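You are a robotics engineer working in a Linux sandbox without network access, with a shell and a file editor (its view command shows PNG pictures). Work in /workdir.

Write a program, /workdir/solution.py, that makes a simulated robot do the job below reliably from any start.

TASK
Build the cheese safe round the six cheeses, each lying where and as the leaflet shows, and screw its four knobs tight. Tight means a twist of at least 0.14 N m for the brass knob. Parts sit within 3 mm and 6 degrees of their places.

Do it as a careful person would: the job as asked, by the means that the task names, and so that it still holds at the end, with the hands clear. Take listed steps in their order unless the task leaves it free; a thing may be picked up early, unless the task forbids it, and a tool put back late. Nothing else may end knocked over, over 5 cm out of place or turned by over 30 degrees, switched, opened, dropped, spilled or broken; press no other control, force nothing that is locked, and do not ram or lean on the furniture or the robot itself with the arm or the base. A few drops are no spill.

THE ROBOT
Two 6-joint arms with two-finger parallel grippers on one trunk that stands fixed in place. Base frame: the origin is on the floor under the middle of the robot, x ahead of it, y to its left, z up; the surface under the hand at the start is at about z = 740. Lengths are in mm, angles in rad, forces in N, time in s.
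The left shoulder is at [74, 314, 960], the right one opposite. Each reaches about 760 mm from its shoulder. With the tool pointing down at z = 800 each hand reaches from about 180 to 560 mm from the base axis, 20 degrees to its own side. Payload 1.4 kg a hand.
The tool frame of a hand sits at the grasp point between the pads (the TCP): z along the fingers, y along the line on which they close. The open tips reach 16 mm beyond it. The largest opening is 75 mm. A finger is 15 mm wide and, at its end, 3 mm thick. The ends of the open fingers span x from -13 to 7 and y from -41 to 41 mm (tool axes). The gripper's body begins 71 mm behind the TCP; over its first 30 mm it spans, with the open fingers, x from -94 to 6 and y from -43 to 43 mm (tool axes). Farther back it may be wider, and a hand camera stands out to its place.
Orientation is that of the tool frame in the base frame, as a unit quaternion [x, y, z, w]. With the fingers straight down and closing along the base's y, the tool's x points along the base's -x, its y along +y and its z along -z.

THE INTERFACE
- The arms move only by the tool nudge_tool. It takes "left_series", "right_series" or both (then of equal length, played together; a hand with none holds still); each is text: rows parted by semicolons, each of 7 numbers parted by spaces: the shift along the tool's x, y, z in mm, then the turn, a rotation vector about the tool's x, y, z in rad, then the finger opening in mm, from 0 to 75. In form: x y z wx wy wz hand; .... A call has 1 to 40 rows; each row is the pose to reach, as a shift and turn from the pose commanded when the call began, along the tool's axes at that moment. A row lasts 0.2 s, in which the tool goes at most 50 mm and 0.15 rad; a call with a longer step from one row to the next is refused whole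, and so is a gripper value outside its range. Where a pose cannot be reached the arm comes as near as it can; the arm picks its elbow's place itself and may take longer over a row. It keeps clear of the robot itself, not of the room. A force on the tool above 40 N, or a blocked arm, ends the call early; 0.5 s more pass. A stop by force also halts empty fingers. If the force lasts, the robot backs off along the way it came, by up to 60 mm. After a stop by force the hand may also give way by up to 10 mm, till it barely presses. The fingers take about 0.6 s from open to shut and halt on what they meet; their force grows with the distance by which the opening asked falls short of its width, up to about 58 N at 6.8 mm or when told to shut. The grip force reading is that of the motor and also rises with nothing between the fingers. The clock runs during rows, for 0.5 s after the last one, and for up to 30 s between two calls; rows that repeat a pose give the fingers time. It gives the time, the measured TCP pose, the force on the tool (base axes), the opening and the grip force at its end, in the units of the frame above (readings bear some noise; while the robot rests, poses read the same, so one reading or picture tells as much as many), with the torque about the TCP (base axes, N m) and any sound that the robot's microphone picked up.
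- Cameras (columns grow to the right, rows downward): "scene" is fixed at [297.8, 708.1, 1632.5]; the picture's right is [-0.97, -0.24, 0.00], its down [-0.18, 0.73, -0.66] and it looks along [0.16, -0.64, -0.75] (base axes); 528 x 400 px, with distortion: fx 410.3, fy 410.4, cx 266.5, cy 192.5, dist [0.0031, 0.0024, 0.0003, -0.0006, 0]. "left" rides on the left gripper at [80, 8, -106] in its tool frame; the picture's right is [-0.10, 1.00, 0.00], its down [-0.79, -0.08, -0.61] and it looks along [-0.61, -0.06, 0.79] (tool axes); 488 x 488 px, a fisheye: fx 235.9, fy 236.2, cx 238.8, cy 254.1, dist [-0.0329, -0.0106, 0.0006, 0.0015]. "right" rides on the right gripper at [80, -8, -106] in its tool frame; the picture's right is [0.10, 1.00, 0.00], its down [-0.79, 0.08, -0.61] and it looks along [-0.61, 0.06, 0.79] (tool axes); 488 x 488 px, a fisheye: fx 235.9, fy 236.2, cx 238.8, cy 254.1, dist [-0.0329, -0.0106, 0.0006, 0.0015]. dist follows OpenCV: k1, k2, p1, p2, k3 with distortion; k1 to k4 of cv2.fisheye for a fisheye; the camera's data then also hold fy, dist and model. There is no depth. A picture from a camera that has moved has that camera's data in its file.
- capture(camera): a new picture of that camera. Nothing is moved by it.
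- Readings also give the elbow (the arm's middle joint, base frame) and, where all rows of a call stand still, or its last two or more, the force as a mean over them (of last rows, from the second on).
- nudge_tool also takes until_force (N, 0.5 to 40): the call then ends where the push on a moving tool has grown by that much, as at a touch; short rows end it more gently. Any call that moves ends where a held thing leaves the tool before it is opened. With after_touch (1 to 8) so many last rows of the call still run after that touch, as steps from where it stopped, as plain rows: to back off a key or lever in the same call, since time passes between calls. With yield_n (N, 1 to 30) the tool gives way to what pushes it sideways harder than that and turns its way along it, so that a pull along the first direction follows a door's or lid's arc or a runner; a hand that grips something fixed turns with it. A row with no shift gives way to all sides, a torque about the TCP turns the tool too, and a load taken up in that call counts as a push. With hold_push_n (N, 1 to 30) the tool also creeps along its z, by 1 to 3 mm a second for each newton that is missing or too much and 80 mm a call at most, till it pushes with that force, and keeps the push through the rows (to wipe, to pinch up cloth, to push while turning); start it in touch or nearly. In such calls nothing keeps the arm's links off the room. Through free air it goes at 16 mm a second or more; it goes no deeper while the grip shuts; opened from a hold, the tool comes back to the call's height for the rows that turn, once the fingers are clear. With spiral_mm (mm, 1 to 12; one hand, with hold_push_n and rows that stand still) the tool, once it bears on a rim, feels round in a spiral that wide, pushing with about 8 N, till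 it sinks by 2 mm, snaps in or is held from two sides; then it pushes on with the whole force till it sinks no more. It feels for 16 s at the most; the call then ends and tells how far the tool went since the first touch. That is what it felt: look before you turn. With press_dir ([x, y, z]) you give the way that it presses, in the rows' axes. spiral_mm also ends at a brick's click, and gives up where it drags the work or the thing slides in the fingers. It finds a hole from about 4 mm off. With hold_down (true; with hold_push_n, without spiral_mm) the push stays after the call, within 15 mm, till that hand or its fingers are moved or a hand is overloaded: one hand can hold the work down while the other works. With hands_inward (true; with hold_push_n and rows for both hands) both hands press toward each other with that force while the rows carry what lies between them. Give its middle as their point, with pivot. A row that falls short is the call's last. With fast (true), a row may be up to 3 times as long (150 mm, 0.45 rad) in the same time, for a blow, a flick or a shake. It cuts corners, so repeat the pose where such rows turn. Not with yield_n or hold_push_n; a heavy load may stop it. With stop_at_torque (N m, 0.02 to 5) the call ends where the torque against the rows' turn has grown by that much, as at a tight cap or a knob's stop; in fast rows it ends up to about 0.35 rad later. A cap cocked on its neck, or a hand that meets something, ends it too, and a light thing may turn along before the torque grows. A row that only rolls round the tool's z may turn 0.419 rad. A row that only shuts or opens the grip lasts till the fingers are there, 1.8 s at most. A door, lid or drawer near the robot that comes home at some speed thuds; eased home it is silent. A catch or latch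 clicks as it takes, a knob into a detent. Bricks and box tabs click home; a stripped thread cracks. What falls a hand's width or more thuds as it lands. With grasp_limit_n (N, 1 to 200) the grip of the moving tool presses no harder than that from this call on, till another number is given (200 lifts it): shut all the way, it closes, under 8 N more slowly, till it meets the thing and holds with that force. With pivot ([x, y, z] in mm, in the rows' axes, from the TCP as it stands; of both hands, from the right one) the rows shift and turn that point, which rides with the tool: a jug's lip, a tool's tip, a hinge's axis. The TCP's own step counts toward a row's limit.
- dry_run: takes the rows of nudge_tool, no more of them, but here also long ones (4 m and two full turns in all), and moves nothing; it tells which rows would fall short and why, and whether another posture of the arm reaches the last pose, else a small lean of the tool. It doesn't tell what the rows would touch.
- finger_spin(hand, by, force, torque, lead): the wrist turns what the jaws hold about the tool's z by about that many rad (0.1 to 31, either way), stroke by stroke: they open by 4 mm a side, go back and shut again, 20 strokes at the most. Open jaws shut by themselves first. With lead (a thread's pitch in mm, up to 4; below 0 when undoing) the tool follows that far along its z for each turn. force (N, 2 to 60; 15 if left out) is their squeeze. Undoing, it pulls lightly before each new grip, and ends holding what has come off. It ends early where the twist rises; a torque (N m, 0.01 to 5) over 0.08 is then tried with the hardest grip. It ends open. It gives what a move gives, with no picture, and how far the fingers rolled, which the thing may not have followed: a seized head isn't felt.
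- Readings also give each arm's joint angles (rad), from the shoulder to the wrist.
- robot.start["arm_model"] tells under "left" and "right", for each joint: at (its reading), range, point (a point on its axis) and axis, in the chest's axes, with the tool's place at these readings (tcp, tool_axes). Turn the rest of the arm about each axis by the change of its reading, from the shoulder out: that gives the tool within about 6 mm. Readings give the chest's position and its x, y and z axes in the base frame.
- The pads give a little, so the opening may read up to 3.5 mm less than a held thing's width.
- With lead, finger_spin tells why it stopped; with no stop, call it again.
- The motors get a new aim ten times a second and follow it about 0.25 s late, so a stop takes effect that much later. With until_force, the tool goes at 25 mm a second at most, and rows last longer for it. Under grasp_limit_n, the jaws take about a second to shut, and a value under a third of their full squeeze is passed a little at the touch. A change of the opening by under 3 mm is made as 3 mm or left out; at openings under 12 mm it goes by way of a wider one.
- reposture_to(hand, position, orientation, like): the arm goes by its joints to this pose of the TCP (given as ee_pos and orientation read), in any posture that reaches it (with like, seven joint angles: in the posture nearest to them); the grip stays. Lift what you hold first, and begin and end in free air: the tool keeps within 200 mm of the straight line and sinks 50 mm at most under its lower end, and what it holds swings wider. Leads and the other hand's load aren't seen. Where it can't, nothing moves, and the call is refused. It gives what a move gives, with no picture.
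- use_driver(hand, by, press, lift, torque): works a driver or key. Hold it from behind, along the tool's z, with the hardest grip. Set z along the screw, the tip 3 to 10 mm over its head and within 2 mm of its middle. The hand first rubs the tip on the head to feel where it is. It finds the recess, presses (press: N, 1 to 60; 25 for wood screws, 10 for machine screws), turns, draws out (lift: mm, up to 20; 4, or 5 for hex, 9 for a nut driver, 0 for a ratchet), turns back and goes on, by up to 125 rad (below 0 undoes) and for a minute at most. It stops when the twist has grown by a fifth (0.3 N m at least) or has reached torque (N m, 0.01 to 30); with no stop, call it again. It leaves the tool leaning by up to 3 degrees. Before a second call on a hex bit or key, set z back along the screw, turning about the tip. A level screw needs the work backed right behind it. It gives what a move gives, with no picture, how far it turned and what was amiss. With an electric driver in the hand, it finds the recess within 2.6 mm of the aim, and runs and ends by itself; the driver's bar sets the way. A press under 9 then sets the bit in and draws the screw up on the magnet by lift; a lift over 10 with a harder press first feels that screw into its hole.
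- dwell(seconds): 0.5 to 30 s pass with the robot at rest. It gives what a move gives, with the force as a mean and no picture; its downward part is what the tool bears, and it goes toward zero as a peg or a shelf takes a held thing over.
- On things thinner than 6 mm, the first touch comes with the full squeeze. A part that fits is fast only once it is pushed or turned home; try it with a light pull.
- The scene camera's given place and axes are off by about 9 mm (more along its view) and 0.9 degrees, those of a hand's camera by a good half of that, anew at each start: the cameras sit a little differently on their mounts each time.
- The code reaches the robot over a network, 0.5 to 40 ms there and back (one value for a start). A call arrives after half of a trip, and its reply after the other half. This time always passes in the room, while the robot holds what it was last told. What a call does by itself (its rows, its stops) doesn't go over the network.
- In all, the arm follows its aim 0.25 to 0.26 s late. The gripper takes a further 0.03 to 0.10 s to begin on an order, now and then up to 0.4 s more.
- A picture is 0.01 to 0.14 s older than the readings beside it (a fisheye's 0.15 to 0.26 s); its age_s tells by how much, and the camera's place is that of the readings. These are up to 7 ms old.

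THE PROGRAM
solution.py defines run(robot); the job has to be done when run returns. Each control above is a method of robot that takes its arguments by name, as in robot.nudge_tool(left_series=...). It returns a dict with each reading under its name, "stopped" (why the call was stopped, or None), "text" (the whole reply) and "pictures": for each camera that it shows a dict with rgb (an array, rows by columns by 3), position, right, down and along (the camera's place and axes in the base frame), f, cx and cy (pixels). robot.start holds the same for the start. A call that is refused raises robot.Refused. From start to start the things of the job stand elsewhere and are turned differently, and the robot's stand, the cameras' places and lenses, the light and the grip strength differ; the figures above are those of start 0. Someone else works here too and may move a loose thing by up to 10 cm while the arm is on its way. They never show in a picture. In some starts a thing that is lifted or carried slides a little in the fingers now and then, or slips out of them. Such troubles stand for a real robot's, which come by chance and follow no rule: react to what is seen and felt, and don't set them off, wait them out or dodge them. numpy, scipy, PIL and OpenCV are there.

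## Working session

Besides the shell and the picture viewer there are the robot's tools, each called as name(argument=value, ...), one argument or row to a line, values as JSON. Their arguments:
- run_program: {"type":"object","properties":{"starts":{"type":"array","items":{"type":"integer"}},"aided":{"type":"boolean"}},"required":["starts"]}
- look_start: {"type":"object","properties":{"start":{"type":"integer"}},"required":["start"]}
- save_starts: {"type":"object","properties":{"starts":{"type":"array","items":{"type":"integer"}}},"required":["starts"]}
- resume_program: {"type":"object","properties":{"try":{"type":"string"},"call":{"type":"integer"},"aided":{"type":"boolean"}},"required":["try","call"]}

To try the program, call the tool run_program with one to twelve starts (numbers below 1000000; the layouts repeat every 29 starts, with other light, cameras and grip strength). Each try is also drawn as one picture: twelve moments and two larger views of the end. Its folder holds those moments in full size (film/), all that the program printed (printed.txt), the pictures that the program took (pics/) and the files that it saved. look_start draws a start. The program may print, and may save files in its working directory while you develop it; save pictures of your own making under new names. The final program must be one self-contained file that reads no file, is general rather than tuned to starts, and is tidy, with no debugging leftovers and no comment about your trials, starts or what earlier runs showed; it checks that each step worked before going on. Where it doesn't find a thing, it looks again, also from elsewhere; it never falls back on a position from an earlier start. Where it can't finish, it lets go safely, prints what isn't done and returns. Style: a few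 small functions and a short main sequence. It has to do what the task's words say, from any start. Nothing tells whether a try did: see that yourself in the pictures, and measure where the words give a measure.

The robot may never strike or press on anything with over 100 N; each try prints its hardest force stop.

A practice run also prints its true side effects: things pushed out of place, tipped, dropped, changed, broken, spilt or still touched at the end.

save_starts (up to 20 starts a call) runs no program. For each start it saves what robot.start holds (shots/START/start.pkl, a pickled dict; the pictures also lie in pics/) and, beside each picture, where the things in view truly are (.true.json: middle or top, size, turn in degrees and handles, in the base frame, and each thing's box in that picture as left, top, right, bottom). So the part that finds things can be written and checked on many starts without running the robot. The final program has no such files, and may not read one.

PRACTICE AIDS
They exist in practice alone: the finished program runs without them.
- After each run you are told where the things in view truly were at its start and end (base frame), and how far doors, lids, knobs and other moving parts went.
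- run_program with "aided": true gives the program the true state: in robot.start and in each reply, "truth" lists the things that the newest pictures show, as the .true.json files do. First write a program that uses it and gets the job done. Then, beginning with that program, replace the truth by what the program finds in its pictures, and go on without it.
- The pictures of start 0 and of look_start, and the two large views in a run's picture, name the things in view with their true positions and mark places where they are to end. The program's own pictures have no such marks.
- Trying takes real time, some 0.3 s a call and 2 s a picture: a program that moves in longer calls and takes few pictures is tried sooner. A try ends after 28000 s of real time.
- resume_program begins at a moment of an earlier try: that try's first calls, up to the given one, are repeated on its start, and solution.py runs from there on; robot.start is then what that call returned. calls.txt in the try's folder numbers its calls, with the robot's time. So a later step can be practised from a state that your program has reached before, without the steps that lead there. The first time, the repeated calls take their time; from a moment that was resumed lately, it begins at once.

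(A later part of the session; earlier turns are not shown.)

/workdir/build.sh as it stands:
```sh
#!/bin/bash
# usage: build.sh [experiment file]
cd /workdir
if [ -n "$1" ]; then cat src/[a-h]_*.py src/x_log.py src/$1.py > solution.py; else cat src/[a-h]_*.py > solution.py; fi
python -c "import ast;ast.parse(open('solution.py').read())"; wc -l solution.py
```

run_program(
  starts=[0,1,2,4,8,11,17,23,25,26,27,28],
  aided=true,
)

```text
start 0: the program ran to its end; ended at 212 s after 54 calls; force stops 0; side effects: none; picture: runs/049_start0/film.png
truly, at the start (base frame, mm): marble base middle [688.0, 15.0, 752.0], turned 176.0 degrees; grooved post middle [494.0, 318.0, 820.0], turned 89.0 degrees; grooved post middle [493.0, 268.0, 820.0], turned 89.0 degrees; grooved post middle [492.0, 218.0, 820.0], turned 89.0 degrees; grooved post middle [492.0, 168.0, 820.0], turned 89.0 degrees; short gauze panel middle [573.0, 240.0, 800.0], turned -90.0 degrees; short gauze panel middle [611.0, 240.0, 800.0], turned -90.0 degrees; long gauze panel middle [649.0, 240.0, 800.0], turned -90.0 degrees; long gauze panel middle [687.0, 240.0, 800.0], turned -90.0 degrees; slatted shelf middle [450.0, -453.0, 768.0], turned -79.0 degrees; wooden roof middle [652.0, -372.0, 758.0], turned -86.0 degrees; round white cheese middle [382.0, 12.0, 757.0], turned 42.0 degrees; pyramid cheese middle [488.0, -164.0, 759.0], turned -23.0 degrees; round yellow cheese middle [667.0, -190.0, 753.0], turned 17.0 degrees; heart cheese middle [461.0, -298.0, 752.0], turned -179.0 degrees; log cheese middle [486.0, -50.0, 754.0], turned 41.0 degrees
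truly, at the end (base frame, mm): marble base middle [688.0, 15.0, 752.0], turned 176.0 degrees; grooved post middle [494.0, 318.0, 820.0], turned 89.0 degrees; grooved post middle [493.0, 268.0, 821.0], turned 90.0 degrees; grooved post middle [492.0, 218.0, 820.0], turned 89.0 degrees; grooved post middle [492.0, 168.0, 820.0], turned 89.0 degrees; short gauze panel middle [542.0, 218.0, 800.0], turned -90.0 degrees; short gauze panel middle [611.0, 240.0, 800.0], turned -90.0 degrees; long gauze panel middle [649.0, 240.0, 800.0], turned -90.0 degrees; long gauze panel middle [687.0, 240.0, 800.0], turned -90.0 degrees; slatted shelf middle [450.0, -453.0, 768.0], turned -79.0 degrees; wooden roof middle [652.0, -372.0, 758.0], turned -86.0 degrees; round white cheese middle [382.0, 12.0, 757.0], turned 42.0 degrees; pyramid cheese middle [488.0, -164.0, 759.0], turned -23.0 degrees; round yellow cheese middle [667.0, -190.0, 753.0], turned 17.0 degrees; heart cheese middle [461.0, -298.0, 752.0], turned -179.0 degrees; log cheese middle [486.0, -50.0, 754.0], turned 41.0 degrees

start 1: the program ran to its end; ended at 364 s after 113 calls; force stops 0; side effects: none; picture: runs/049_start1/film.png
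truly, at the start (base frame, mm): marble base middle [575.0, -81.0, 752.0], turned -179.0 degrees; grooved post middle [405.0, 282.0, 820.0], turned 105.0 degrees; grooved post middle [419.0, 234.0, 820.0], turned 105.0 degrees; grooved post middle [432.0, 186.0, 820.0], turned 105.0 degrees; grooved post middle [445.0, 138.0, 820.0], turned 105.0 degrees; short gauze panel middle [591.0, 199.0, 800.0], turned -93.0 degrees; short gauze panel middle [629.0, 197.0, 800.0], turned -93.0 degrees; long gauze panel middle [667.0, 195.0, 800.0], turned -93.0 degrees; long gauze panel middle [705.0, 193.0, 800.0], turned -93.0 degrees; slatted shelf middle [356.0, -467.0, 768.0], turned 93.0 degrees; wooden roof middle [540.0, -345.0, 758.0], turned -96.0 degrees; round white cheese middle [384.0, -103.0, 757.0], turned 70.0 degrees; pyramid cheese middle [285.0, -211.0, 759.0], turned 158.0 degrees; round yellow cheese middle [272.0, -326.0, 753.0], turned 0.0 degrees; heart cheese middle [394.0, -295.0, 752.0], turned 76.0 degrees; log cheese middle [393.0, -206.0, 754.0], turned 165.0 degrees
truly, at the end (base frame, mm): marble base middle [575.0, -81.0, 752.0], turned -179.0 degrees; grooved post middle [405.0, 282.0, 820.0], turned 105.0 degrees; grooved post middle [419.0, 234.0, 820.0], turned 105.0 degrees; grooved post middle [432.0, 186.0, 820.0], turned 105.0 degrees; grooved post middle [445.0, 138.0, 820.0], turned 105.0 degrees; short gauze panel middle [468.0, 290.0, 794.0], turned -65.0 degrees; short gauze panel middle [447.0, 274.0, 794.0], turned -67.0 degrees; long gauze panel middle [632.0, 206.0, 800.0], turned -72.0 degrees; long gauze panel middle [669.0, 218.0, 800.0], turned -72.0 degrees; slatted shelf middle [356.0, -467.0, 768.0], turned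 93.0 degrees; wooden roof middle [540.0, -345.0, 758.0], turned -96.0 degrees; round white cheese middle [384.0, -103.0, 757.0], turned 70.0 degrees; pyramid cheese middle [285.0, -211.0, 759.0], turned 158.0 degrees; round yellow cheese middle [272.0, -326.0, 753.0], turned 0.0 degrees; heart cheese middle [394.0, -295.0, 752.0], turned 76.0 degrees; log cheese middle [393.0, -206.0, 754.0], turned 165.0 degrees

start 2: the program ran to its end; ended at 802 s after 247 calls; force stops 0; side effects: none; picture: runs/049_start2/film.png
truly, at the start (base frame, mm): marble base middle [487.0, -132.0, 752.0], turned -86.0 degrees; grooved post middle [359.0, 326.0, 820.0], turned 80.0 degrees; grooved post middle [351.0, 277.0, 820.0], turned 80.0 degrees; grooved post middle [342.0, 228.0, 820.0], turned 80.0 degrees; grooved post middle [333.0, 179.0, 820.0], turned 80.0 degrees; short gauze panel middle [456.0, 126.0, 800.0], turned -73.0 degrees; short gauze panel middle [492.0, 137.0, 800.0], turned -73.0 degrees; long gauze panel middle [529.0, 148.0, 800.0], turned -73.0 degrees; long gauze panel middle [565.0, 159.0, 800.0], turned -73.0 degrees; slatted shelf middle [302.0, -459.0, 768.0], turned -94.0 degrees; wooden roof middle [490.0, -430.0, 758.0], turned -88.0 degrees; round white cheese middle [309.0, 16.0, 757.0], turned -102.0 degrees; pyramid cheese middle [335.0, -152.0, 759.0], turned -4.0 degrees; round yellow cheese middle [291.0, -65.0, 753.0], turned 67.0 degrees; heart cheese middle [336.0, -297.0, 752.0], turned 168.0 degrees; log cheese middle [241.0, 391.0, 754.0], turned -128.0 degrees
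truly, at the end (base frame, mm):

start 4: the program ran to its end; ended at 1075 s after 335 calls; force stops 1, the hardest at 45 N; side effects: none; picture: runs/049_start4/film.png
truly, at the start (base frame, mm): marble base middle [536.0, -66.0, 752.0], turned -101.0 degrees; grooved post middle [313.0, 281.0, 820.0], turned 94.0 degrees; grooved post middle [317.0, 231.0, 820.0], turned 94.0 degrees; grooved post middle [321.0, 181.0, 820.0], turned 94.0 degrees; grooved post middle [324.0, 131.0, 820.0], turned 94.0 degrees; short gauze panel middle [427.0, 208.0, 800.0], turned -88.0 degrees; short gauze panel middle [465.0, 209.0, 800.0], turned -88.0 degrees; long gauze panel middle [503.0, 211.0, 800.0], turned -88.0 degrees; long gauze panel middle [541.0, 212.0, 800.0], turned -88.0 degrees; slatted shelf middle [271.0, -498.0, 768.0], turned -85.0 degrees; wooden roof middle [469.0, -409.0, 758.0], turned 102.0 degrees; round white cheese middle [226.0, -122.0, 757.0], turned 34.0 degrees; pyramid cheese middle [304.0, -183.0, 759.0], turned -97.0 degrees; round yellow cheese middle [232.0, -304.0, 753.0], turned -138.0 degrees; heart cheese middle [230.0, 48.0, 752.0], turned 86.0 degrees; log cheese middle [448.0, 419.0, 754.0], turned -39.0 degrees
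truly, at the end (base frame, mm): marble base middle [536.0, -66.0, 752.0], turned -101.0 degrees; grooved post middle [313.0, 281.0, 820.0], turned 94.0 degrees; grooved post middle [317.0, 231.0, 820.0], turned 94.0 degrees; grooved post middle [320.0, 181.0, 820.0], turned 92.0 degrees; grooved post middle [323.0, 131.0, 820.0], turned 93.0 degrees; short gauze panel middle [363.0, 139.0, 790.0], turned -86.0 degrees; short gauze panel middle [571.0, 374.0, 794.0], turned 0.0 degrees; long gauze panel middle [266.0, 367.0, 744.0], turned 179.0 degrees; long gauze panel middle [528.0, 171.0, 764.0], turned -87.0 degrees; slatted shelf middle [271.0, -498.0, 768.0], turned -85.0 degrees; wooden roof middle [469.0, -409.0, 758.0], turned 102.0 degrees; round white cheese middle [226.0, -122.0, 757.0], turned 34.0 degrees; pyramid cheese middle [304.0, -183.0, 759.0], turned -97.0 degrees; round yellow cheese middle [232.0, -304.0, 753.0], turned -138.0 degrees; heart cheese middle [230.0, 48.0, 752.0], turned 86.0 degrees; log cheese middle [448.0, 419.0, 754.0], turned -39.0 degrees

start 8: the program ran to its end; ended at 955 s after 293 calls; force stops 0; side effects: none; picture: runs/049_start8/film.png
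truly, at the start (base frame, mm): marble base middle [489.0, -76.0, 752.0], turned -89.0 degrees; grooved post middle [318.0, 302.0, 820.0], turned 99.0 degrees; grooved post middle [326.0, 252.0, 820.0], turned 99.0 degrees; grooved post middle [334.0, 203.0, 820.0], turned 99.0 degrees; grooved post middle [342.0, 154.0, 820.0], turned 99.0 degrees; short gauze panel middle [448.0, 201.0, 800.0], turned -103.0 degrees; short gauze panel middle [485.0, 192.0, 800.0], turned -103.0 degrees; long gauze panel middle [522.0, 184.0, 800.0], turned -103.0 degrees; long gauze panel middle [559.0, 175.0, 800.0], turned -103.0 degrees; slatted shelf middle [271.0, -467.0, 768.0], turned -82.0 degrees; wooden roof middle [465.0, -390.0, 758.0], turned -81.0 degrees; round white cheese middle [236.0, -65.0, 757.0], turned 138.0 degrees; pyramid cheese middle [346.0, -184.0, 759.0], turned -124.0 degrees; round yellow cheese middle [264.0, -206.0, 753.0], turned -42.0 degrees; heart cheese middle [233.0, -318.0, 752.0], turned -71.0 degrees; log cheese middle [268.0, 57.0, 754.0], turned -128.0 degrees
truly, at the end (base frame, mm): marble base middle [489.0, -76.0, 752.0], turned -89.0 degrees; grooved post middle [282.0, -130.0, 814.0], turned 121.0 degrees; grooved post middle [326.0, 254.0, 820.0], turned 99.0 degrees; grooved post middle [334.0, 205.0, 820.0], turned 99.0 degrees; grooved post middle [301.0, -275.0, 814.0], turned -59.0 degrees; short gauze panel middle [486.0, 440.0, 794.0], turned 150.0 degrees; short gauze panel middle [260.0, 163.0, 794.0], turned 121.0 degrees; long gauze panel middle [531.0, 229.0, 797.0], turned -103.0 degrees; long gauze panel middle [563.0, 174.0, 800.0], turned -103.0 degrees; slatted shelf middle [271.0, -467.0, 768.0], turned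 -82.0 degrees; wooden roof middle [465.0, -390.0, 758.0], turned -81.0 degrees; pyramid cheese middle [346.0, -184.0, 759.0], turned -124.0 degrees; round yellow cheese middle [264.0, -206.0, 753.0], turned -42.0 degrees; heart cheese middle [233.0, -318.0, 752.0], turned -71.0 degrees; log cheese middle [268.0, 57.0, 754.0], turned -128.0 degrees; square cheese middle [350.0, -91.0, 752.0], turned 12.0 degrees

start 11: the program ran to its end; ended at 676 s after 201 calls; force stops 0; side effects: none; picture: runs/049_start11/film.png
truly, at the start (base frame, mm): marble base middle [551.0, -46.0, 752.0], turned -90.0 degrees; grooved post middle [347.0, 387.0, 820.0], turned 102.0 degrees; grooved post middle [357.0, 338.0, 820.0], turned 102.0 degrees; grooved post middle [367.0, 289.0, 820.0], turned 102.0 degrees; grooved post middle [377.0, 240.0, 820.0], turned 102.0 degrees; short gauze panel middle [460.0, 313.0, 800.0], turned -88.0 degrees; short gauze panel middle [498.0, 314.0, 800.0], turned -88.0 degrees; long gauze panel middle [536.0, 315.0, 800.0], turned -88.0 degrees; long gauze panel middle [574.0, 316.0, 800.0], turned -88.0 degrees; slatted shelf middle [322.0, -365.0, 768.0], turned -85.0 degrees; wooden roof middle [540.0, -310.0, 758.0], turned 1.0 degrees; round white cheese middle [688.0, 140.0, 757.0], turned 98.0 degrees; pyramid cheese middle [388.0, 168.0, 759.0], turned -173.0 degrees; round yellow cheese middle [379.0, 52.0, 753.0], turned 154.0 degrees; heart cheese middle [389.0, -173.0, 752.0], turned 18.0 degrees; log cheese middle [261.0, 405.0, 754.0], turned -153.0 degrees
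truly, at the end (base frame, mm): marble base middle [551.0, -46.0, 752.0], turned -90.0 degrees; grooved post middle [341.0, 385.0, 820.0], turned 103.0 degrees; grooved post middle [351.0, 335.0, 820.0], turned 104.0 degrees; grooved post middle [363.0, 287.0, 820.0], turned 103.0 degrees; grooved post middle [374.0, 238.0, 820.0], turned 103.0 degrees; short gauze panel middle [432.0, 503.0, 744.0], turned -29.0 degrees; short gauze panel middle [285.0, -172.0, 794.0], turned 90.0 degrees; long gauze panel middle [519.0, 306.0, 764.0], turned -87.0 degrees; long gauze panel middle [582.0, 316.0, 800.0], turned -87.0 degrees; slatted shelf middle [322.0, -365.0, 768.0], turned -85.0 degrees; wooden roof middle [540.0, -310.0, 758.0], turned 1.0 degrees; round white cheese middle [688.0, 140.0, 757.0], turned 98.0 degrees; pyramid cheese middle [388.0, 168.0, 759.0], turned -173.0 degrees; round yellow cheese middle [379.0, 52.0, 753.0], turned 154.0 degrees; heart cheese middle [389.0, -173.0, 752.0], turned 18.0 degrees; log cheese middle [261.0, 405.0, 754.0], turned -153.0 degrees

start 17: the program ran to its end; ended at 504 s after 136 calls; force stops 0; side effects: none; picture: runs/049_start17/film.png
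truly, at the start (base frame, mm): marble base middle [534.0, -32.0, 752.0], turned -92.0 degrees; grooved post middle [375.0, 410.0, 820.0], turned 90.0 degrees; grooved post middle [375.0, 360.0, 820.0], turned 90.0 degrees; grooved post middle [375.0, 310.0, 820.0], turned 90.0 degrees; grooved post middle [375.0, 260.0, 820.0], turned 90.0 degrees; short gauze panel middle [483.0, 263.0, 800.0], turned -92.0 degrees; short gauze panel middle [521.0, 261.0, 800.0], turned -92.0 degrees; long gauze panel middle [559.0, 260.0, 800.0], turned -92.0 degrees; long gauze panel middle [597.0, 258.0, 800.0], turned -92.0 degrees; slatted shelf middle [330.0, -318.0, 768.0], turned -82.0 degrees; wooden roof middle [517.0, -298.0, 758.0], turned -88.0 degrees; round white cheese middle [279.0, 280.0, 757.0], turned 4.0 degrees; pyramid cheese middle [330.0, -153.0, 759.0], turned 29.0 degrees; round yellow cheese middle [268.0, 51.0, 753.0], turned -115.0 degrees; heart cheese middle [324.0, -61.0, 752.0], turned 180.0 degrees; log cheese middle [701.0, 96.0, 754.0], turned -47.0 degrees
truly, at the end (base frame, mm): marble base middle [534.0, -32.0, 752.0], turned -92.0 degrees; grooved post middle [375.0, 410.0, 820.0], turned 90.0 degrees; grooved post middle [375.0, 360.0, 820.0], turned 90.0 degrees; grooved post middle [375.0, 310.0, 820.0], turned 90.0 degrees; grooved post middle [375.0, 260.0, 820.0], turned 90.0 degrees; short gauze panel middle [535.0, 438.0, 794.0], turned 0.0 degrees; short gauze panel middle [539.0, 255.0, 805.0], turned -92.0 degrees; long gauze panel middle [563.0, 260.0, 800.0], turned -92.0 degrees; long gauze panel middle [597.0, 258.0, 800.0], turned -92.0 degrees; slatted shelf middle [330.0, -318.0, 768.0], turned -82.0 degrees;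 wooden roof middle [517.0, -298.0, 758.0], turned -88.0 degrees; round white cheese middle [279.0, 280.0, 757.0], turned 4.0 degrees; pyramid cheese middle [330.0, -153.0, 759.0], turned 29.0 degrees; round yellow cheese middle [268.0, 51.0, 753.0], turned -115.0 degrees; heart cheese middle [324.0, -61.0, 752.0], turned 180.0 degrees; log cheese middle [701.0, 96.0, 754.0], turned -47.0 degrees

start 23: the program ran to its end; ended at 642 s after 271 calls; force stops 0; side effects: none; picture: runs/049_start23/film.png
truly, at the start (base frame, mm): marble base middle [664.0, -109.0, 752.0], turned -97.0 degrees; grooved post middle [473.0, 201.0, 820.0], turned 92.0 degrees; grooved post middle [475.0, 151.0, 820.0], turned 92.0 degrees; grooved post middle [477.0, 101.0, 820.0], turned 92.0 degrees; grooved post middle [479.0, 51.0, 820.0], turned 92.0 degrees; short gauze panel middle [598.0, 170.0, 800.0], turned -86.0 degrees; short gauze panel middle [636.0, 173.0, 800.0], turned -86.0 degrees; long gauze panel middle [674.0, 175.0, 800.0], turned -86.0 degrees; long gauze panel middle [712.0, 178.0, 800.0], turned -86.0 degrees; slatted shelf middle [411.0, -531.0, 768.0], turned -93.0 degrees; wooden roof middle [627.0, -532.0, 758.0], turned -107.0 degrees; round white cheese middle [458.0, -209.0, 757.0], turned -129.0 degrees; pyramid cheese middle [518.0, -312.0, 759.0], turned 131.0 degrees; round yellow cheese middle [380.0, -32.0, 753.0], turned 33.0 degrees; heart cheese middle [374.0, -354.0, 752.0], turned 115.0 degrees; log cheese middle [482.0, -32.0, 754.0], turned -63.0 degrees
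truly, at the end (base frame, mm):

start 25: the program ran to its end; ended at 698 s after 222 calls; force stops 0; side effects: none; picture: runs/049_start25/film.png
truly, at the start (base frame, mm): marble base middle [652.0, -15.0, 752.0], turned 87.0 degrees; grooved post middle [380.0, 302.0, 820.0], turned 97.0 degrees; grooved post middle [386.0, 253.0, 820.0], turned 97.0 degrees; grooved post middle [392.0, 203.0, 820.0], turned 97.0 degrees; grooved post middle [398.0, 153.0, 820.0], turned 97.0 degrees; short gauze panel middle [516.0, 263.0, 800.0], turned -95.0 degrees; short gauze panel middle [553.0, 260.0, 800.0], turned -95.0 degrees; long gauze panel middle [591.0, 257.0, 800.0], turned -95.0 degrees; long gauze panel middle [629.0, 254.0, 800.0], turned -95.0 degrees; slatted shelf middle [406.0, -490.0, 768.0], turned 95.0 degrees; wooden roof middle [536.0, -258.0, 758.0], turned -3.0 degrees; round white cheese middle [280.0, 151.0, 757.0], turned -131.0 degrees; pyramid cheese middle [342.0, -151.0, 759.0], turned -69.0 degrees; round yellow cheese middle [379.0, 28.0, 753.0], turned -13.0 degrees; heart cheese middle [376.0, -65.0, 752.0], turned -8.0 degrees; log cheese middle [464.0, -61.0, 754.0], turned 157.0 degrees
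truly, at the end (base frame, mm): marble base middle [652.0, -15.0, 752.0], turned 87.0 degrees; grooved post middle [380.0, 302.0, 820.0], turned 97.0 degrees; grooved post middle [386.0, 253.0, 820.0], turned 97.0 degrees; grooved post middle [392.0, 203.0, 820.0], turned 97.0 degrees; grooved post middle [398.0, 153.0, 820.0], turned 97.0 degrees; short gauze panel middle [290.0, -307.0, 744.0], turned 125.0 degrees; short gauze panel middle [579.0, -424.0, 794.0], turned -179.0 degrees; long gauze panel middle [581.0, 261.0, 810.0], turned -75.0 degrees; long gauze panel middle [600.0, 279.0, 800.0], turned -76.0 degrees; slatted shelf middle [406.0, -490.0, 768.0], turned 95.0 degrees; wooden roof middle [536.0, -258.0, 758.0], turned -3.0 degrees; pyramid cheese middle [342.0, -151.0, 759.0], turned -69.0 degrees; heart cheese middle [376.0, -65.0, 752.0], turned -8.0 degrees; log cheese middle [464.0, -61.0, 754.0], turned 157.0 degrees; square cheese middle [495.0, 46.0, 752.0], turned -144.0 degrees; brass knob middle [312.0, 514.0, 751.0], turned -140.0 degrees

start 26: the program ran to its end; ended at 940 s after 284 calls; force stops 0; side effects: none; picture: runs/049_start26/film.png
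truly, at the start (base frame, mm): marble base middle [559.0, -53.0, 752.0], turned 6.0 degrees; grooved post middle [400.0, 369.0, 820.0], turned 83.0 degrees; grooved post middle [394.0, 320.0, 820.0], turned 83.0 degrees; grooved post middle [388.0, 270.0, 820.0], turned 83.0 degrees; grooved post middle [382.0, 220.0, 820.0], turned 83.0 degrees; short gauze panel middle [496.0, 271.0, 800.0], turned -107.0 degrees; short gauze panel middle [532.0, 261.0, 800.0], turned -107.0 degrees; long gauze panel middle [568.0, 250.0, 800.0], turned -107.0 degrees; long gauze panel middle [605.0, 239.0, 800.0], turned -107.0 degrees; slatted shelf middle [381.0, -467.0, 768.0], turned -83.0 degrees; wooden roof middle [561.0, -374.0, 758.0], turned -92.0 degrees; round white cheese middle [306.0, 240.0, 757.0], turned 177.0 degrees; pyramid cheese middle [367.0, 29.0, 759.0], turned 12.0 degrees; round yellow cheese middle [306.0, -76.0, 753.0], turned 0.0 degrees; heart cheese middle [312.0, -312.0, 752.0], turned -143.0 degrees; log cheese middle [292.0, 319.0, 754.0], turned -153.0 degrees
truly, at the end (base frame, mm): marble base middle [559.0, -53.0, 752.0], turned 6.0 degrees; grooved post middle [303.0, 541.0, 814.0], turned 90.0 degrees; grooved post middle [394.0, 320.0, 820.0], turned 83.0 degrees; grooved post middle [387.0, 270.0, 820.0], turned 83.0 degrees; grooved post middle [380.0, 220.0, 820.0], turned 83.0 degrees; short gauze panel middle [596.0, -192.0, 794.0], turned -180.0 degrees; short gauze panel middle [488.0, 368.0, 760.0], turned -104.0 degrees; long gauze panel middle [404.0, -150.0, 794.0], turned 119.0 degrees; long gauze panel middle [605.0, 238.0, 800.0], turned -107.0 degrees; slatted shelf middle [381.0, -467.0, 768.0], turned -83.0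 degrees; wooden roof middle [561.0, -374.0, 758.0], turned -92.0 degrees; round white cheese middle [306.0, 240.0, 757.0], turned 177.0 degrees; pyramid cheese middle [367.0, 29.0, 759.0], turned 12.0 degrees; round yellow cheese middle [306.0, -76.0, 753.0], turned 0.0 degrees; heart cheese middle [312.0, -312.0, 752.0], turned -143.0 degrees; log cheese middle [292.0, 319.0, 754.0], turned -153.0 degrees

start 27: the program ran to its end; ended at 175 s after 52 calls; force stops 0; side effects: none; picture: runs/049_start27/film.png
truly, at the start (base frame, mm): marble base middle [506.0, -176.0, 752.0], turned 178.0 degrees; grooved post middle [433.0, 289.0, 820.0], turned 69.0 degrees; grooved post middle [415.0, 242.0, 820.0], turned 69.0 degrees; grooved post middle [397.0, 195.0, 820.0], turned 69.0 degrees; grooved post middle [379.0, 149.0, 820.0], turned 69.0 degrees; short gauze panel middle [521.0, 69.0, 800.0], turned -87.0 degrees; short gauze panel middle [559.0, 71.0, 800.0], turned -87.0 degrees; long gauze panel middle [596.0, 73.0, 800.0], turned -87.0 degrees; long gauze panel middle [634.0, 75.0, 800.0], turned -87.0 degrees; slatted shelf middle [313.0, -531.0, 768.0], turned -91.0 degrees; wooden roof middle [510.0, -484.0, 758.0], turned -94.0 degrees; round white cheese middle [441.0, -24.0, 757.0], turned -153.0 degrees; pyramid cheese middle [317.0, -264.0, 759.0], turned 143.0 degrees; round yellow cheese middle [249.0, -350.0, 753.0], turned -37.0 degrees; heart cheese middle [342.0, -362.0, 752.0], turned -85.0 degrees; log cheese middle [340.0, 60.0, 754.0], turned -95.0 degrees
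truly, at the end (base frame, mm): marble base middle [506.0, -176.0, 752.0], turned 178.0 degrees; grooved post middle [433.0, 289.0, 820.0], turned 69.0 degrees; grooved post middle [415.0, 242.0, 820.0], turned 69.0 degrees; grooved post middle [397.0, 195.0, 820.0], turned 69.0 degrees; grooved post middle [379.0, 149.0, 820.0], turned 69.0 degrees; short gauze panel middle [539.0, 77.0, 806.0], turned -87.0 degrees; short gauze panel middle [562.0, 71.0, 800.0], turned -87.0 degrees; long gauze panel middle [596.0, 73.0, 800.0], turned -87.0 degrees; long gauze panel middle [634.0, 75.0, 800.0], turned -87.0 degrees; slatted shelf middle [313.0, -531.0, 768.0], turned -91.0 degrees; wooden roof middle [510.0, -484.0, 758.0], turned -94.0 degrees; round white cheese middle [441.0, -24.0, 757.0], turned -153.0 degrees; pyramid cheese middle [317.0, -264.0, 759.0], turned 143.0 degrees; round yellow cheese middle [249.0, -350.0, 753.0], turned -37.0 degrees; heart cheese middle [342.0, -362.0, 752.0], turned -85.0 degrees; log cheese middle [340.0, 60.0, 754.0], turned -95.0 degrees

start 28: the program ran to its end; ended at 566 s after 170 calls; force stops 0; side effects: none; picture: runs/049_start28/film.png
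truly, at the start (base frame, mm): marble base middle [622.0, -30.0, 752.0], turned -95.0 degrees; grooved post middle [486.0, 379.0, 820.0], turned 93.0 degrees; grooved post middle [489.0, 330.0, 820.0], turned 93.0 degrees; grooved post middle [491.0, 280.0, 820.0], turned 93.0 degrees; grooved post middle [494.0, 230.0, 820.0], turned 93.0 degrees; short gauze panel middle [626.0, 283.0, 800.0], turned -116.0 degrees; short gauze panel middle [660.0, 266.0, 800.0], turned -116.0 degrees; long gauze panel middle [695.0, 249.0, 800.0], turned -116.0 degrees; long gauze panel middle [729.0, 233.0, 800.0], turned -116.0 degrees; slatted shelf middle [439.0, -441.0, 768.0], turned -93.0 degrees; wooden roof middle [621.0, -397.0, 758.0], turned 87.0 degrees; round white cheese middle [456.0, -155.0, 757.0], turned 102.0 degrees; pyramid cheese middle [545.0, -208.0, 759.0], turned -16.0 degrees; round yellow cheese middle [448.0, -20.0, 753.0], turned 5.0 degrees; heart cheese middle [475.0, -295.0, 752.0], turned 19.0 degrees; log cheese middle [469.0, 146.0, 754.0], turned -6.0 degrees
truly, at the end (base frame, mm): marble base middle [622.0, -30.0, 752.0], turned -95.0 degrees; grooved post middle [486.0, 379.0, 820.0], turned 93.0 degrees; grooved post middle [489.0, 330.0, 820.0], turned 93.0 degrees; grooved post middle [491.0, 280.0, 820.0], turned 93.0 degrees; grooved post middle [494.0, 230.0, 820.0], turned 93.0 degrees; short gauze panel middle [451.0, -582.0, 794.0], turned -179.0 degrees; short gauze panel middle [661.0, 266.0, 800.0], turned -116.0 degrees; long gauze panel middle [700.0, 249.0, 800.0], turned -116.0 degrees; long gauze panel middle [729.0, 232.0, 800.0], turned -116.0 degrees; slatted shelf middle [439.0, -441.0, 768.0], turned -93.0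 degrees; wooden roof middle [621.0, -397.0, 758.0], turned 87.0 degrees; round white cheese middle [456.0, -155.0, 757.0], turned 102.0 degrees; pyramid cheese middle [545.0, -208.0, 759.0], turned -16.0 degrees; round yellow cheese middle [448.0, -20.0, 753.0], turned 5.0 degrees; heart cheese middle [475.0, -295.0, 752.0], turned 19.0 degrees; log cheese middle [366.0, -240.0, 754.0], turned -103.0 degrees
```

```bash
cd /workdir && ls && ls -d runs/* 2>/dev/null | tail -15; cat go.sh; cat show.sh; cat rep.sh; wc -l src/*
```

```text
ba.py
bias.py
boot.py
build.sh
det.py
dev.py
dev0.py
dims.py
ed.py
ev.py
fake.py
fake2.py
fit2.py
fit3.py
fit4.py
fit5.py
fitarm.py
go.sh
insp.py
kin.py
lay.py
mon.sh
moved.py
ms.py
old
pics
rep.sh
rp.py
runs
shots
show.sh
solution.py
src
start0
study.py
study2.py
sv.py
sv2.py
tmp
tools.py
z.py
runs/048_start22
runs/048_start24
runs/048_start5
runs/049_start0
runs/049_start1
runs/049_start11
runs/049_start17
runs/049_start2
runs/049_start23
runs/049_start25
runs/049_start26
runs/049_start27
runs/049_start28
runs/049_start4
runs/049_start8
#!/bin/bash
# usage: go.sh experiment [run checkpoint [start]]
cd /workdir; ./build.sh $1 >/dev/null
if [ -n "$2" ]; then d=$(ls -d runs/$(printf %03d $2)_start${4:-*}); echo "{\"load\": \"/workdir/$d/ck_$3.pkl\"}" > tmp/conf.json; echo $d $(grep "CHECKPOINT $3\$" $d/notes.txt); else echo '{}' > tmp/conf.json; fi
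#!/bin/bash
# show.sh run start from to
awk -v a=$3 -v b=$4 '{n=substr($0,2,4)+0} n>=a && n<=b' /workdir/runs/$(printf %03d $1)_start$2/notes.txt | grep -vE "offers|aim anew|hauled" | sed 's/finger. [0-9./]* //g' | cut -c1-${W:-150}
#!/bin/bash
# usage: rep.sh run  -> short report of each start
for d in /workdir/runs/$(printf %03d $1)_start${2:-*}; do echo "== $(basename $d): picks $(grep -c PICK $d/notes.txt) pecks $(grep -c '  try' $d/notes.txt) $(grep 'real time' $d/notes.txt | cut -c1-60)"; grep -E "TROUBLE|trouble|!!|DONE|MISSING \[.+\]|Traceback|Error|SEARCH|PRINT" $d/notes.txt | grep -v "torque grew" | sed "s/; the commanded pose.*//" | cut -c1-${W:-150} | head -${N:-14}; done
   154 src/a_math.py
   198 src/b_shapes.py
   354 src/c_belief.py
   254 src/d_find.py
   157 src/e_motion.py
   237 src/f_plan.py
   612 src/g_job.py
   591 src/h_main.py
    17 src/x2.py
    32 src/x3.py
    13 src/x4.py
    33 src/x5.py
    71 src/x_log.py
  2723 total
```

```bash
cd /workdir && cat src/x5.py; for s in 0 27 1 2; do echo "=== $s"; grep -E "EXP|SEARCH|DRAG|under|touch|dragged|PICK|TROUBLE|Traceback|PRINT" runs/049_start$s/notes.txt | cut -c1-170 | head -30; done
```

```text
def true_of(kind):
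    T = Spy.robot.last.get("truth") or []
    T = T["things"] if isinstance(T, dict) else T
    return [(np.round(t["centre"]), t["foot_top_z"], t["yaw"]) for t in T if kind in t["name"]]
def experiment(robot, job):
    job = Job(robot); survey(job); checkpoint(job, "survey")
    job.site = flat(400, 0, TABLE, yaw_of(job.base.pose())); job.rack_home = job.rack.pose()
    rng = np.random.default_rng(int(abs(job.base.pose()[1, 3]) * 100))
    def drop(job):
        things = sorted([t for t in job.all(*PANELS) if t.parent is job.rack], key=lambda t: t.pose()[0, 3])
        thing = things[0]
        if turn_rack(job, thing): recover(job)
        goals = np.array([flat(rng.uniform(330, 480), rng.uniform(-50, 120), 890, rng.uniform(0, 6.3)) for _ in range(40)])
        move = plan_move(job, thing, goals, 1.0 * np.arange(40), 10)
        arm = pick(job, move, thing); path = route(arm, holding(arm, move.goal), job.terrain())
        k = int(rng.uniform(6, 22)); arm.follow(path[:k])
        arm.opening = arm.width + 12; arm.follow(path[k - 1:k + 3]); arm.grip(20); note("EXP DROP", thing.kind, k, brief(thing.pose())); draw_back(job, arm)
        checkpoint(job, "drop#")
        return thing
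    for n in range(4):
        try:
            thing = persist(job, drop)
            try: search(job, thing)
            finally: job.left.look(); note("EXP TRUE", true_of(thing.kind), thing.middle().round())
            checkpoint(job, "found#")
            persist(job, lambda job: 0); note("EXP OK")
        except (Hopeless, Trouble) as trouble:
            note("EXP NOT DONE", trouble); checkpoint(job, "failed#")
            if job.missing() or any(arm.held for arm in job.arms): return
            for t in job.fallen(): t.kind = "stuck"
            for arm in job.arms: draw_back(job, arm)
    stand_clear(job)
SPOTS = SPOTS[5:6]
=== 0
[  27    50] PICK short 5.73 left tilt 29.88 w 8 [566.8 241.9] 0.49 -> [353.6 -18.9 890.    0.    0.  -48.3] 0.26 29.97
[  39   100] EXP DROP short 11 [558.  180.9 874.6   6.5  -3.4 -82.9]
[  45   114] SEARCH short [558. 181. 760.]  [560.  202.1 766.1  69.2 -69.4 -69.3] 90.0
[  52   162] SEARCH short [506. 202. 766.] close [525.8 251.5 744.   90.   -0.4  -0.5] 90.01
[  53   162] EXP TRUE [(array([542., 218., 800.]), [756.0, 845.0], -90.0), (array([611., 240., 800.]), [746.0, 854.0], -90.0)] [525. 197. 744.]
[  53   162] EXP NOT DONE a panel lies so that it can't be taken
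[  53   162] TROUBLE the short is out of reach
[  53   162] TROUBLE the short is out of reach
[  53   162] TROUBLE the short is out of reach
[  53   162] TROUBLE the short is out of reach
[  53   162] TROUBLE the short is out of reach
[  53   162] TROUBLE the short is out of reach
[  53   162] TROUBLE the short is out of reach
[  53   162] TROUBLE the short is out of reach
[  53   162] EXP NOT DONE a step failed time and again
[  53   162] TROUBLE the short is out of reach
[  53   162] TROUBLE the short is out of reach
[  53   162] TROUBLE the short is out of reach
[  53   162] TROUBLE the short is out of reach
[  53   162] TROUBLE the short is out of reach
[  53   162] TROUBLE the short is out of reach
[  53   162] TROUBLE the short is out of reach
[  53   162] TROUBLE the short is out of reach
[  53   162] EXP NOT DONE a step failed time and again
[  53   162] TROUBLE the short is out of reach
[  53   162] TROUBLE the short is out of reach
[  53   162] TROUBLE the short is out of reach
[  53   162] TROUBLE the short is out of reach
[  53   162] TROUBLE the short is out of reach
[  53   162] TROUBLE the short is out of reach
=== 27
[  27    51] PICK short 3.22 left tilt 29.99 w 8 [516.1  70.1] 0.84 -> [461.2  14.6 890.    0.    0.  -19.8] 0.26 30.0
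[  39   100] EXP DROP short 7 [508.6  70.1 797.6   0.2   1.6 -82.3]
[  44   109] SEARCH short [509.  70. 761.]  [512.6  71.9 761.4  18.8  20.6  94.5] 24.73
[  50   151] SEARCH short [535.  74. 810.] close [515.5  75.5 755.8  17.5  18.9  92.1] 23.08
[  51   151] EXP TRUE [(array([539.,  77., 806.]), [754.0, 857.0], -87.0), (array([562.,  71., 800.]), [746.0, 854.0], -87.0)] [537.  77. 806.]
[  51   151] EXP NOT DONE a panel lies so that it can't be taken
[  51   151] TROUBLE the short is out of reach
[  51   151] TROUBLE the short is out of reach
[  51   151] TROUBLE the short is out of reach
[  51   151] TROUBLE the short is out of reach
[  51   151] TROUBLE the short is out of reach
[  51   151] TROUBLE the short is out of reach
[  51   151] TROUBLE the short is out of reach
[  51   151] TROUBLE the short is out of reach
[  51   151] EXP NOT DONE a step failed time and again
[  51   151] TROUBLE the short is out of reach
[  51   151] TROUBLE the short is out of reach
[  51   151] TROUBLE the short is out of reach
[  51   151] TROUBLE the short is out of reach
[  51   151] TROUBLE the short is out of reach
[  51   151] TROUBLE the short is out of reach
[  51   151] TROUBLE the short is out of reach
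[  51   151] TROUBLE the short is out of reach
[  51   151] EXP NOT DONE a step failed time and again
[  51   151] TROUBLE the short is out of reach
[  51   151] TROUBLE the short is out of reach
[  51   151] TROUBLE the short is out of reach
[  51   151] TROUBLE the short is out of reach
[  51   151] TROUBLE the short is out of reach
[  51   151] TROUBLE the short is out of reach
=== 1
[  48   111] PICK short 8.37 left tilt 29.72 w 8 [556.6 184.9] 0.54 -> [380.9  60.  890.    0.    0.   22.2] 0.26 30.0
[  62   131] EXP DROP short 8 [490.  181.  903.7  -0.    3.4 -62.6]
[  67   140] SEARCH short [490. 181. 740.]  [643.3 248.1 760.1  -0.1  -0.  108.4] 0.09
[  73   178] SEARCH short [643. 248. 814.] close [643.7 246.6 757.7  -1.2  -0.7 108. ] 1.22
[  74   178] EXP TRUE [(array([468., 290., 794.]), [740.0, 848.0], -65.0), (array([596., 195., 800.]), [746.0, 854.0], -72.0)] [643. 247. 812.]
[  74   178] TROUBLE the long is out of reach
[  74   178] TROUBLE the long is out of reach
[  74   178] TROUBLE the long is out of reach
[  74   178] TROUBLE the long is out of reach
[  74   178] TROUBLE the long is out of reach
[  74   178] TROUBLE the long is out of reach
[  74   178] TROUBLE the long is out of reach
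[  74   178] TROUBLE the long is out of reach
[  74   178] EXP NOT DONE a step failed time and again
[  74   178] PICK short 2.44 left tilt 40.01 w 8 [592.2 197.2] 0.17 -> [387.7 113.8 890.    0.    0.  -52.9] 0.26 40.0
[  88   240] EXP DROP short 19 [473.  148.  922.7   1.7   2.4 -62.1]
[  94   254] SEARCH short [473. 148. 740.]  [577.  265.  769.9  53.7 -95.  -57.6] 102.3
[ 101   304] SEARCH short [525. 275. 758.] close
[ 105   324] SEARCH short [593. 196. 760.]  [502.5 307.5 754.4  43.3 -19.3 -59. ] 45.14
[ 111   346] SEARCH short [471. 286. 792.] close [438.5 286.6 740.   -0.   -0.  114.2] 0.04
[ 112   346] EXP TRUE [(array([468., 290., 794.]), [740.0, 848.0], -65.0), (array([447., 274., 794.]), [740.0, 848.0], -67.0)] [439. 287. 794.]
[ 112   346] EXP OK
[ 112   346] TROUBLE the long is out of reach
[ 112   346] TROUBLE the long is out of reach
[ 112   346] TROUBLE the long is out of reach
[ 112   346] TROUBLE the long is out of reach
[ 112   346] TROUBLE the long is out of reach
[ 112   346] TROUBLE the long is out of reach
[ 112   346] TROUBLE the long is out of reach
[ 112   346] TROUBLE the long is out of reach
=== 2
[  27    50] PICK short 3.95 left tilt 30.03 w 8 [454.  127.2] 0.47 -> [378.   -4.8 890.    0.    0.  -84.3] 0.26 30.0
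[  41   100] EXP DROP short 18 [424.6  60.2 841.    0.3   0.2 -79. ]
[  46   108] SEARCH short [425.  60. 740.]  [160.2 -76.1 739.7  17.7  15.8  79.4] 21.82
[  53   156] SEARCH short [180. -79. 790.] close
[  58   182] SEARCH short [453. 126. 760.]  [438.8  87.1 741.3  60.5 -46.6 -64.5] 71.63
[  64   206] SEARCH short [389.  74. 758.] close [438.1  88.5 741.1  60.6 -46.4 -64.5] 71.57
[  65   206] EXP TRUE [(array([390.,  75., 760.]), [739.0, 781.0], -75.0), (array([492., 137., 800.]), [746.0, 854.0], -73.0)] [389.  75. 758.]
[  65   206] PICK short 10.71 left tilt -0.1 w 18.43 [438.1  88.5] 71.57 -> [363. 437. 740.   0.   0. -30.] 0.26 -0.0
[  69   226]   under [ 0.1  0.   0.2 -0.  -0.1 -0. ] [ 0.58 -0.29 -0.07] raise 30.0 of 40.0
[  87   252] EXP OK
[  87   252] PICK short 4.38 left tilt 49.92 w 8 [490.5 137.5] 0.13 -> [441.9   0.7 890.    0.    0.   24.4] 0.26 50.0
[ 101   274] EXP DROP short 17 [420.3 107.7 833.3   5.1  28.  -28.1]
[ 106   282] SEARCH short [420. 108. 740.]  [399.8 135.3 764.   48.9  94.3  94.3] 90.0
[ 112   328] SEARCH short [444. 166. 764.] close [399.9 136.2 762.2  49.   94.3  94.3] 90.06
[ 113   328] EXP TRUE [(array([364., 435., 794.]), [740.0, 848.0], -30.0), (array([444., 167., 764.]), [760.0, 768.0], -55.0)] [444. 167. 762.]
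[ 113   328] PICK short 10.39 left tilt -0.11 w 18.43 [399.9 136.2] 90.06 -> [447. 458. 740.   0.   0. -30.] 0.26 -0.0
[ 117   349]   under [ 0.4 -0.1  0.1  0.1  0.1  0.1] [ 0.7  -0.5  -0.45] raise 20.0 of 40.0
[ 130   373] TROUBLE something is in the way of the left hand
[ 143   395] EXP OK
[ 143   395] PICK long 1.99 left tilt 29.93 w 8 [525.7 148.4] 0.72 -> [450.5 118.2 890.    0.    0.   15.4] 0.26 30.0
[ 157   418] EXP DROP long 18 [461.9 144.3 840.6   1.4  12.5 -29.7]
[ 162   426] SEARCH long [462. 144. 760.]  [543.1 205.1 763.7  76.  -57.6 -57.6] 89.97
[ 168   471] SEARCH long [491. 190. 764.] close [543.3 205.4 762.3  76.1 -57.6 -57.5] 90.13
[ 169   471] EXP TRUE [] [491. 191. 762.]
[ 169   471] PICK long 15.42 left tilt -5.99 w 25.41 [543.3 205.4] 90.13 -> [594. 395. 740.   0.   0. -30.] 0.26 -82.0
[ 173   492]   under [-0.1 -0.1  0.2  0.1  0.1 -0.3] [-0.5  -0.79 -0.75] raise 50.0 of 50.0
[ 177   503] TROUBLE the long is not where it should be
[ 182   512] SEARCH long [448. 144. 760.]  [548.  186.8 763.9  74.6 -60.3 -60.3] 90.03
[ 188   556] SEARCH long [495. 175. 764.] close [547.  187.4 762.4  74.5 -60.2 -60.1] 89.92
[ 188   556] TROUBLE the long is out of reach
```

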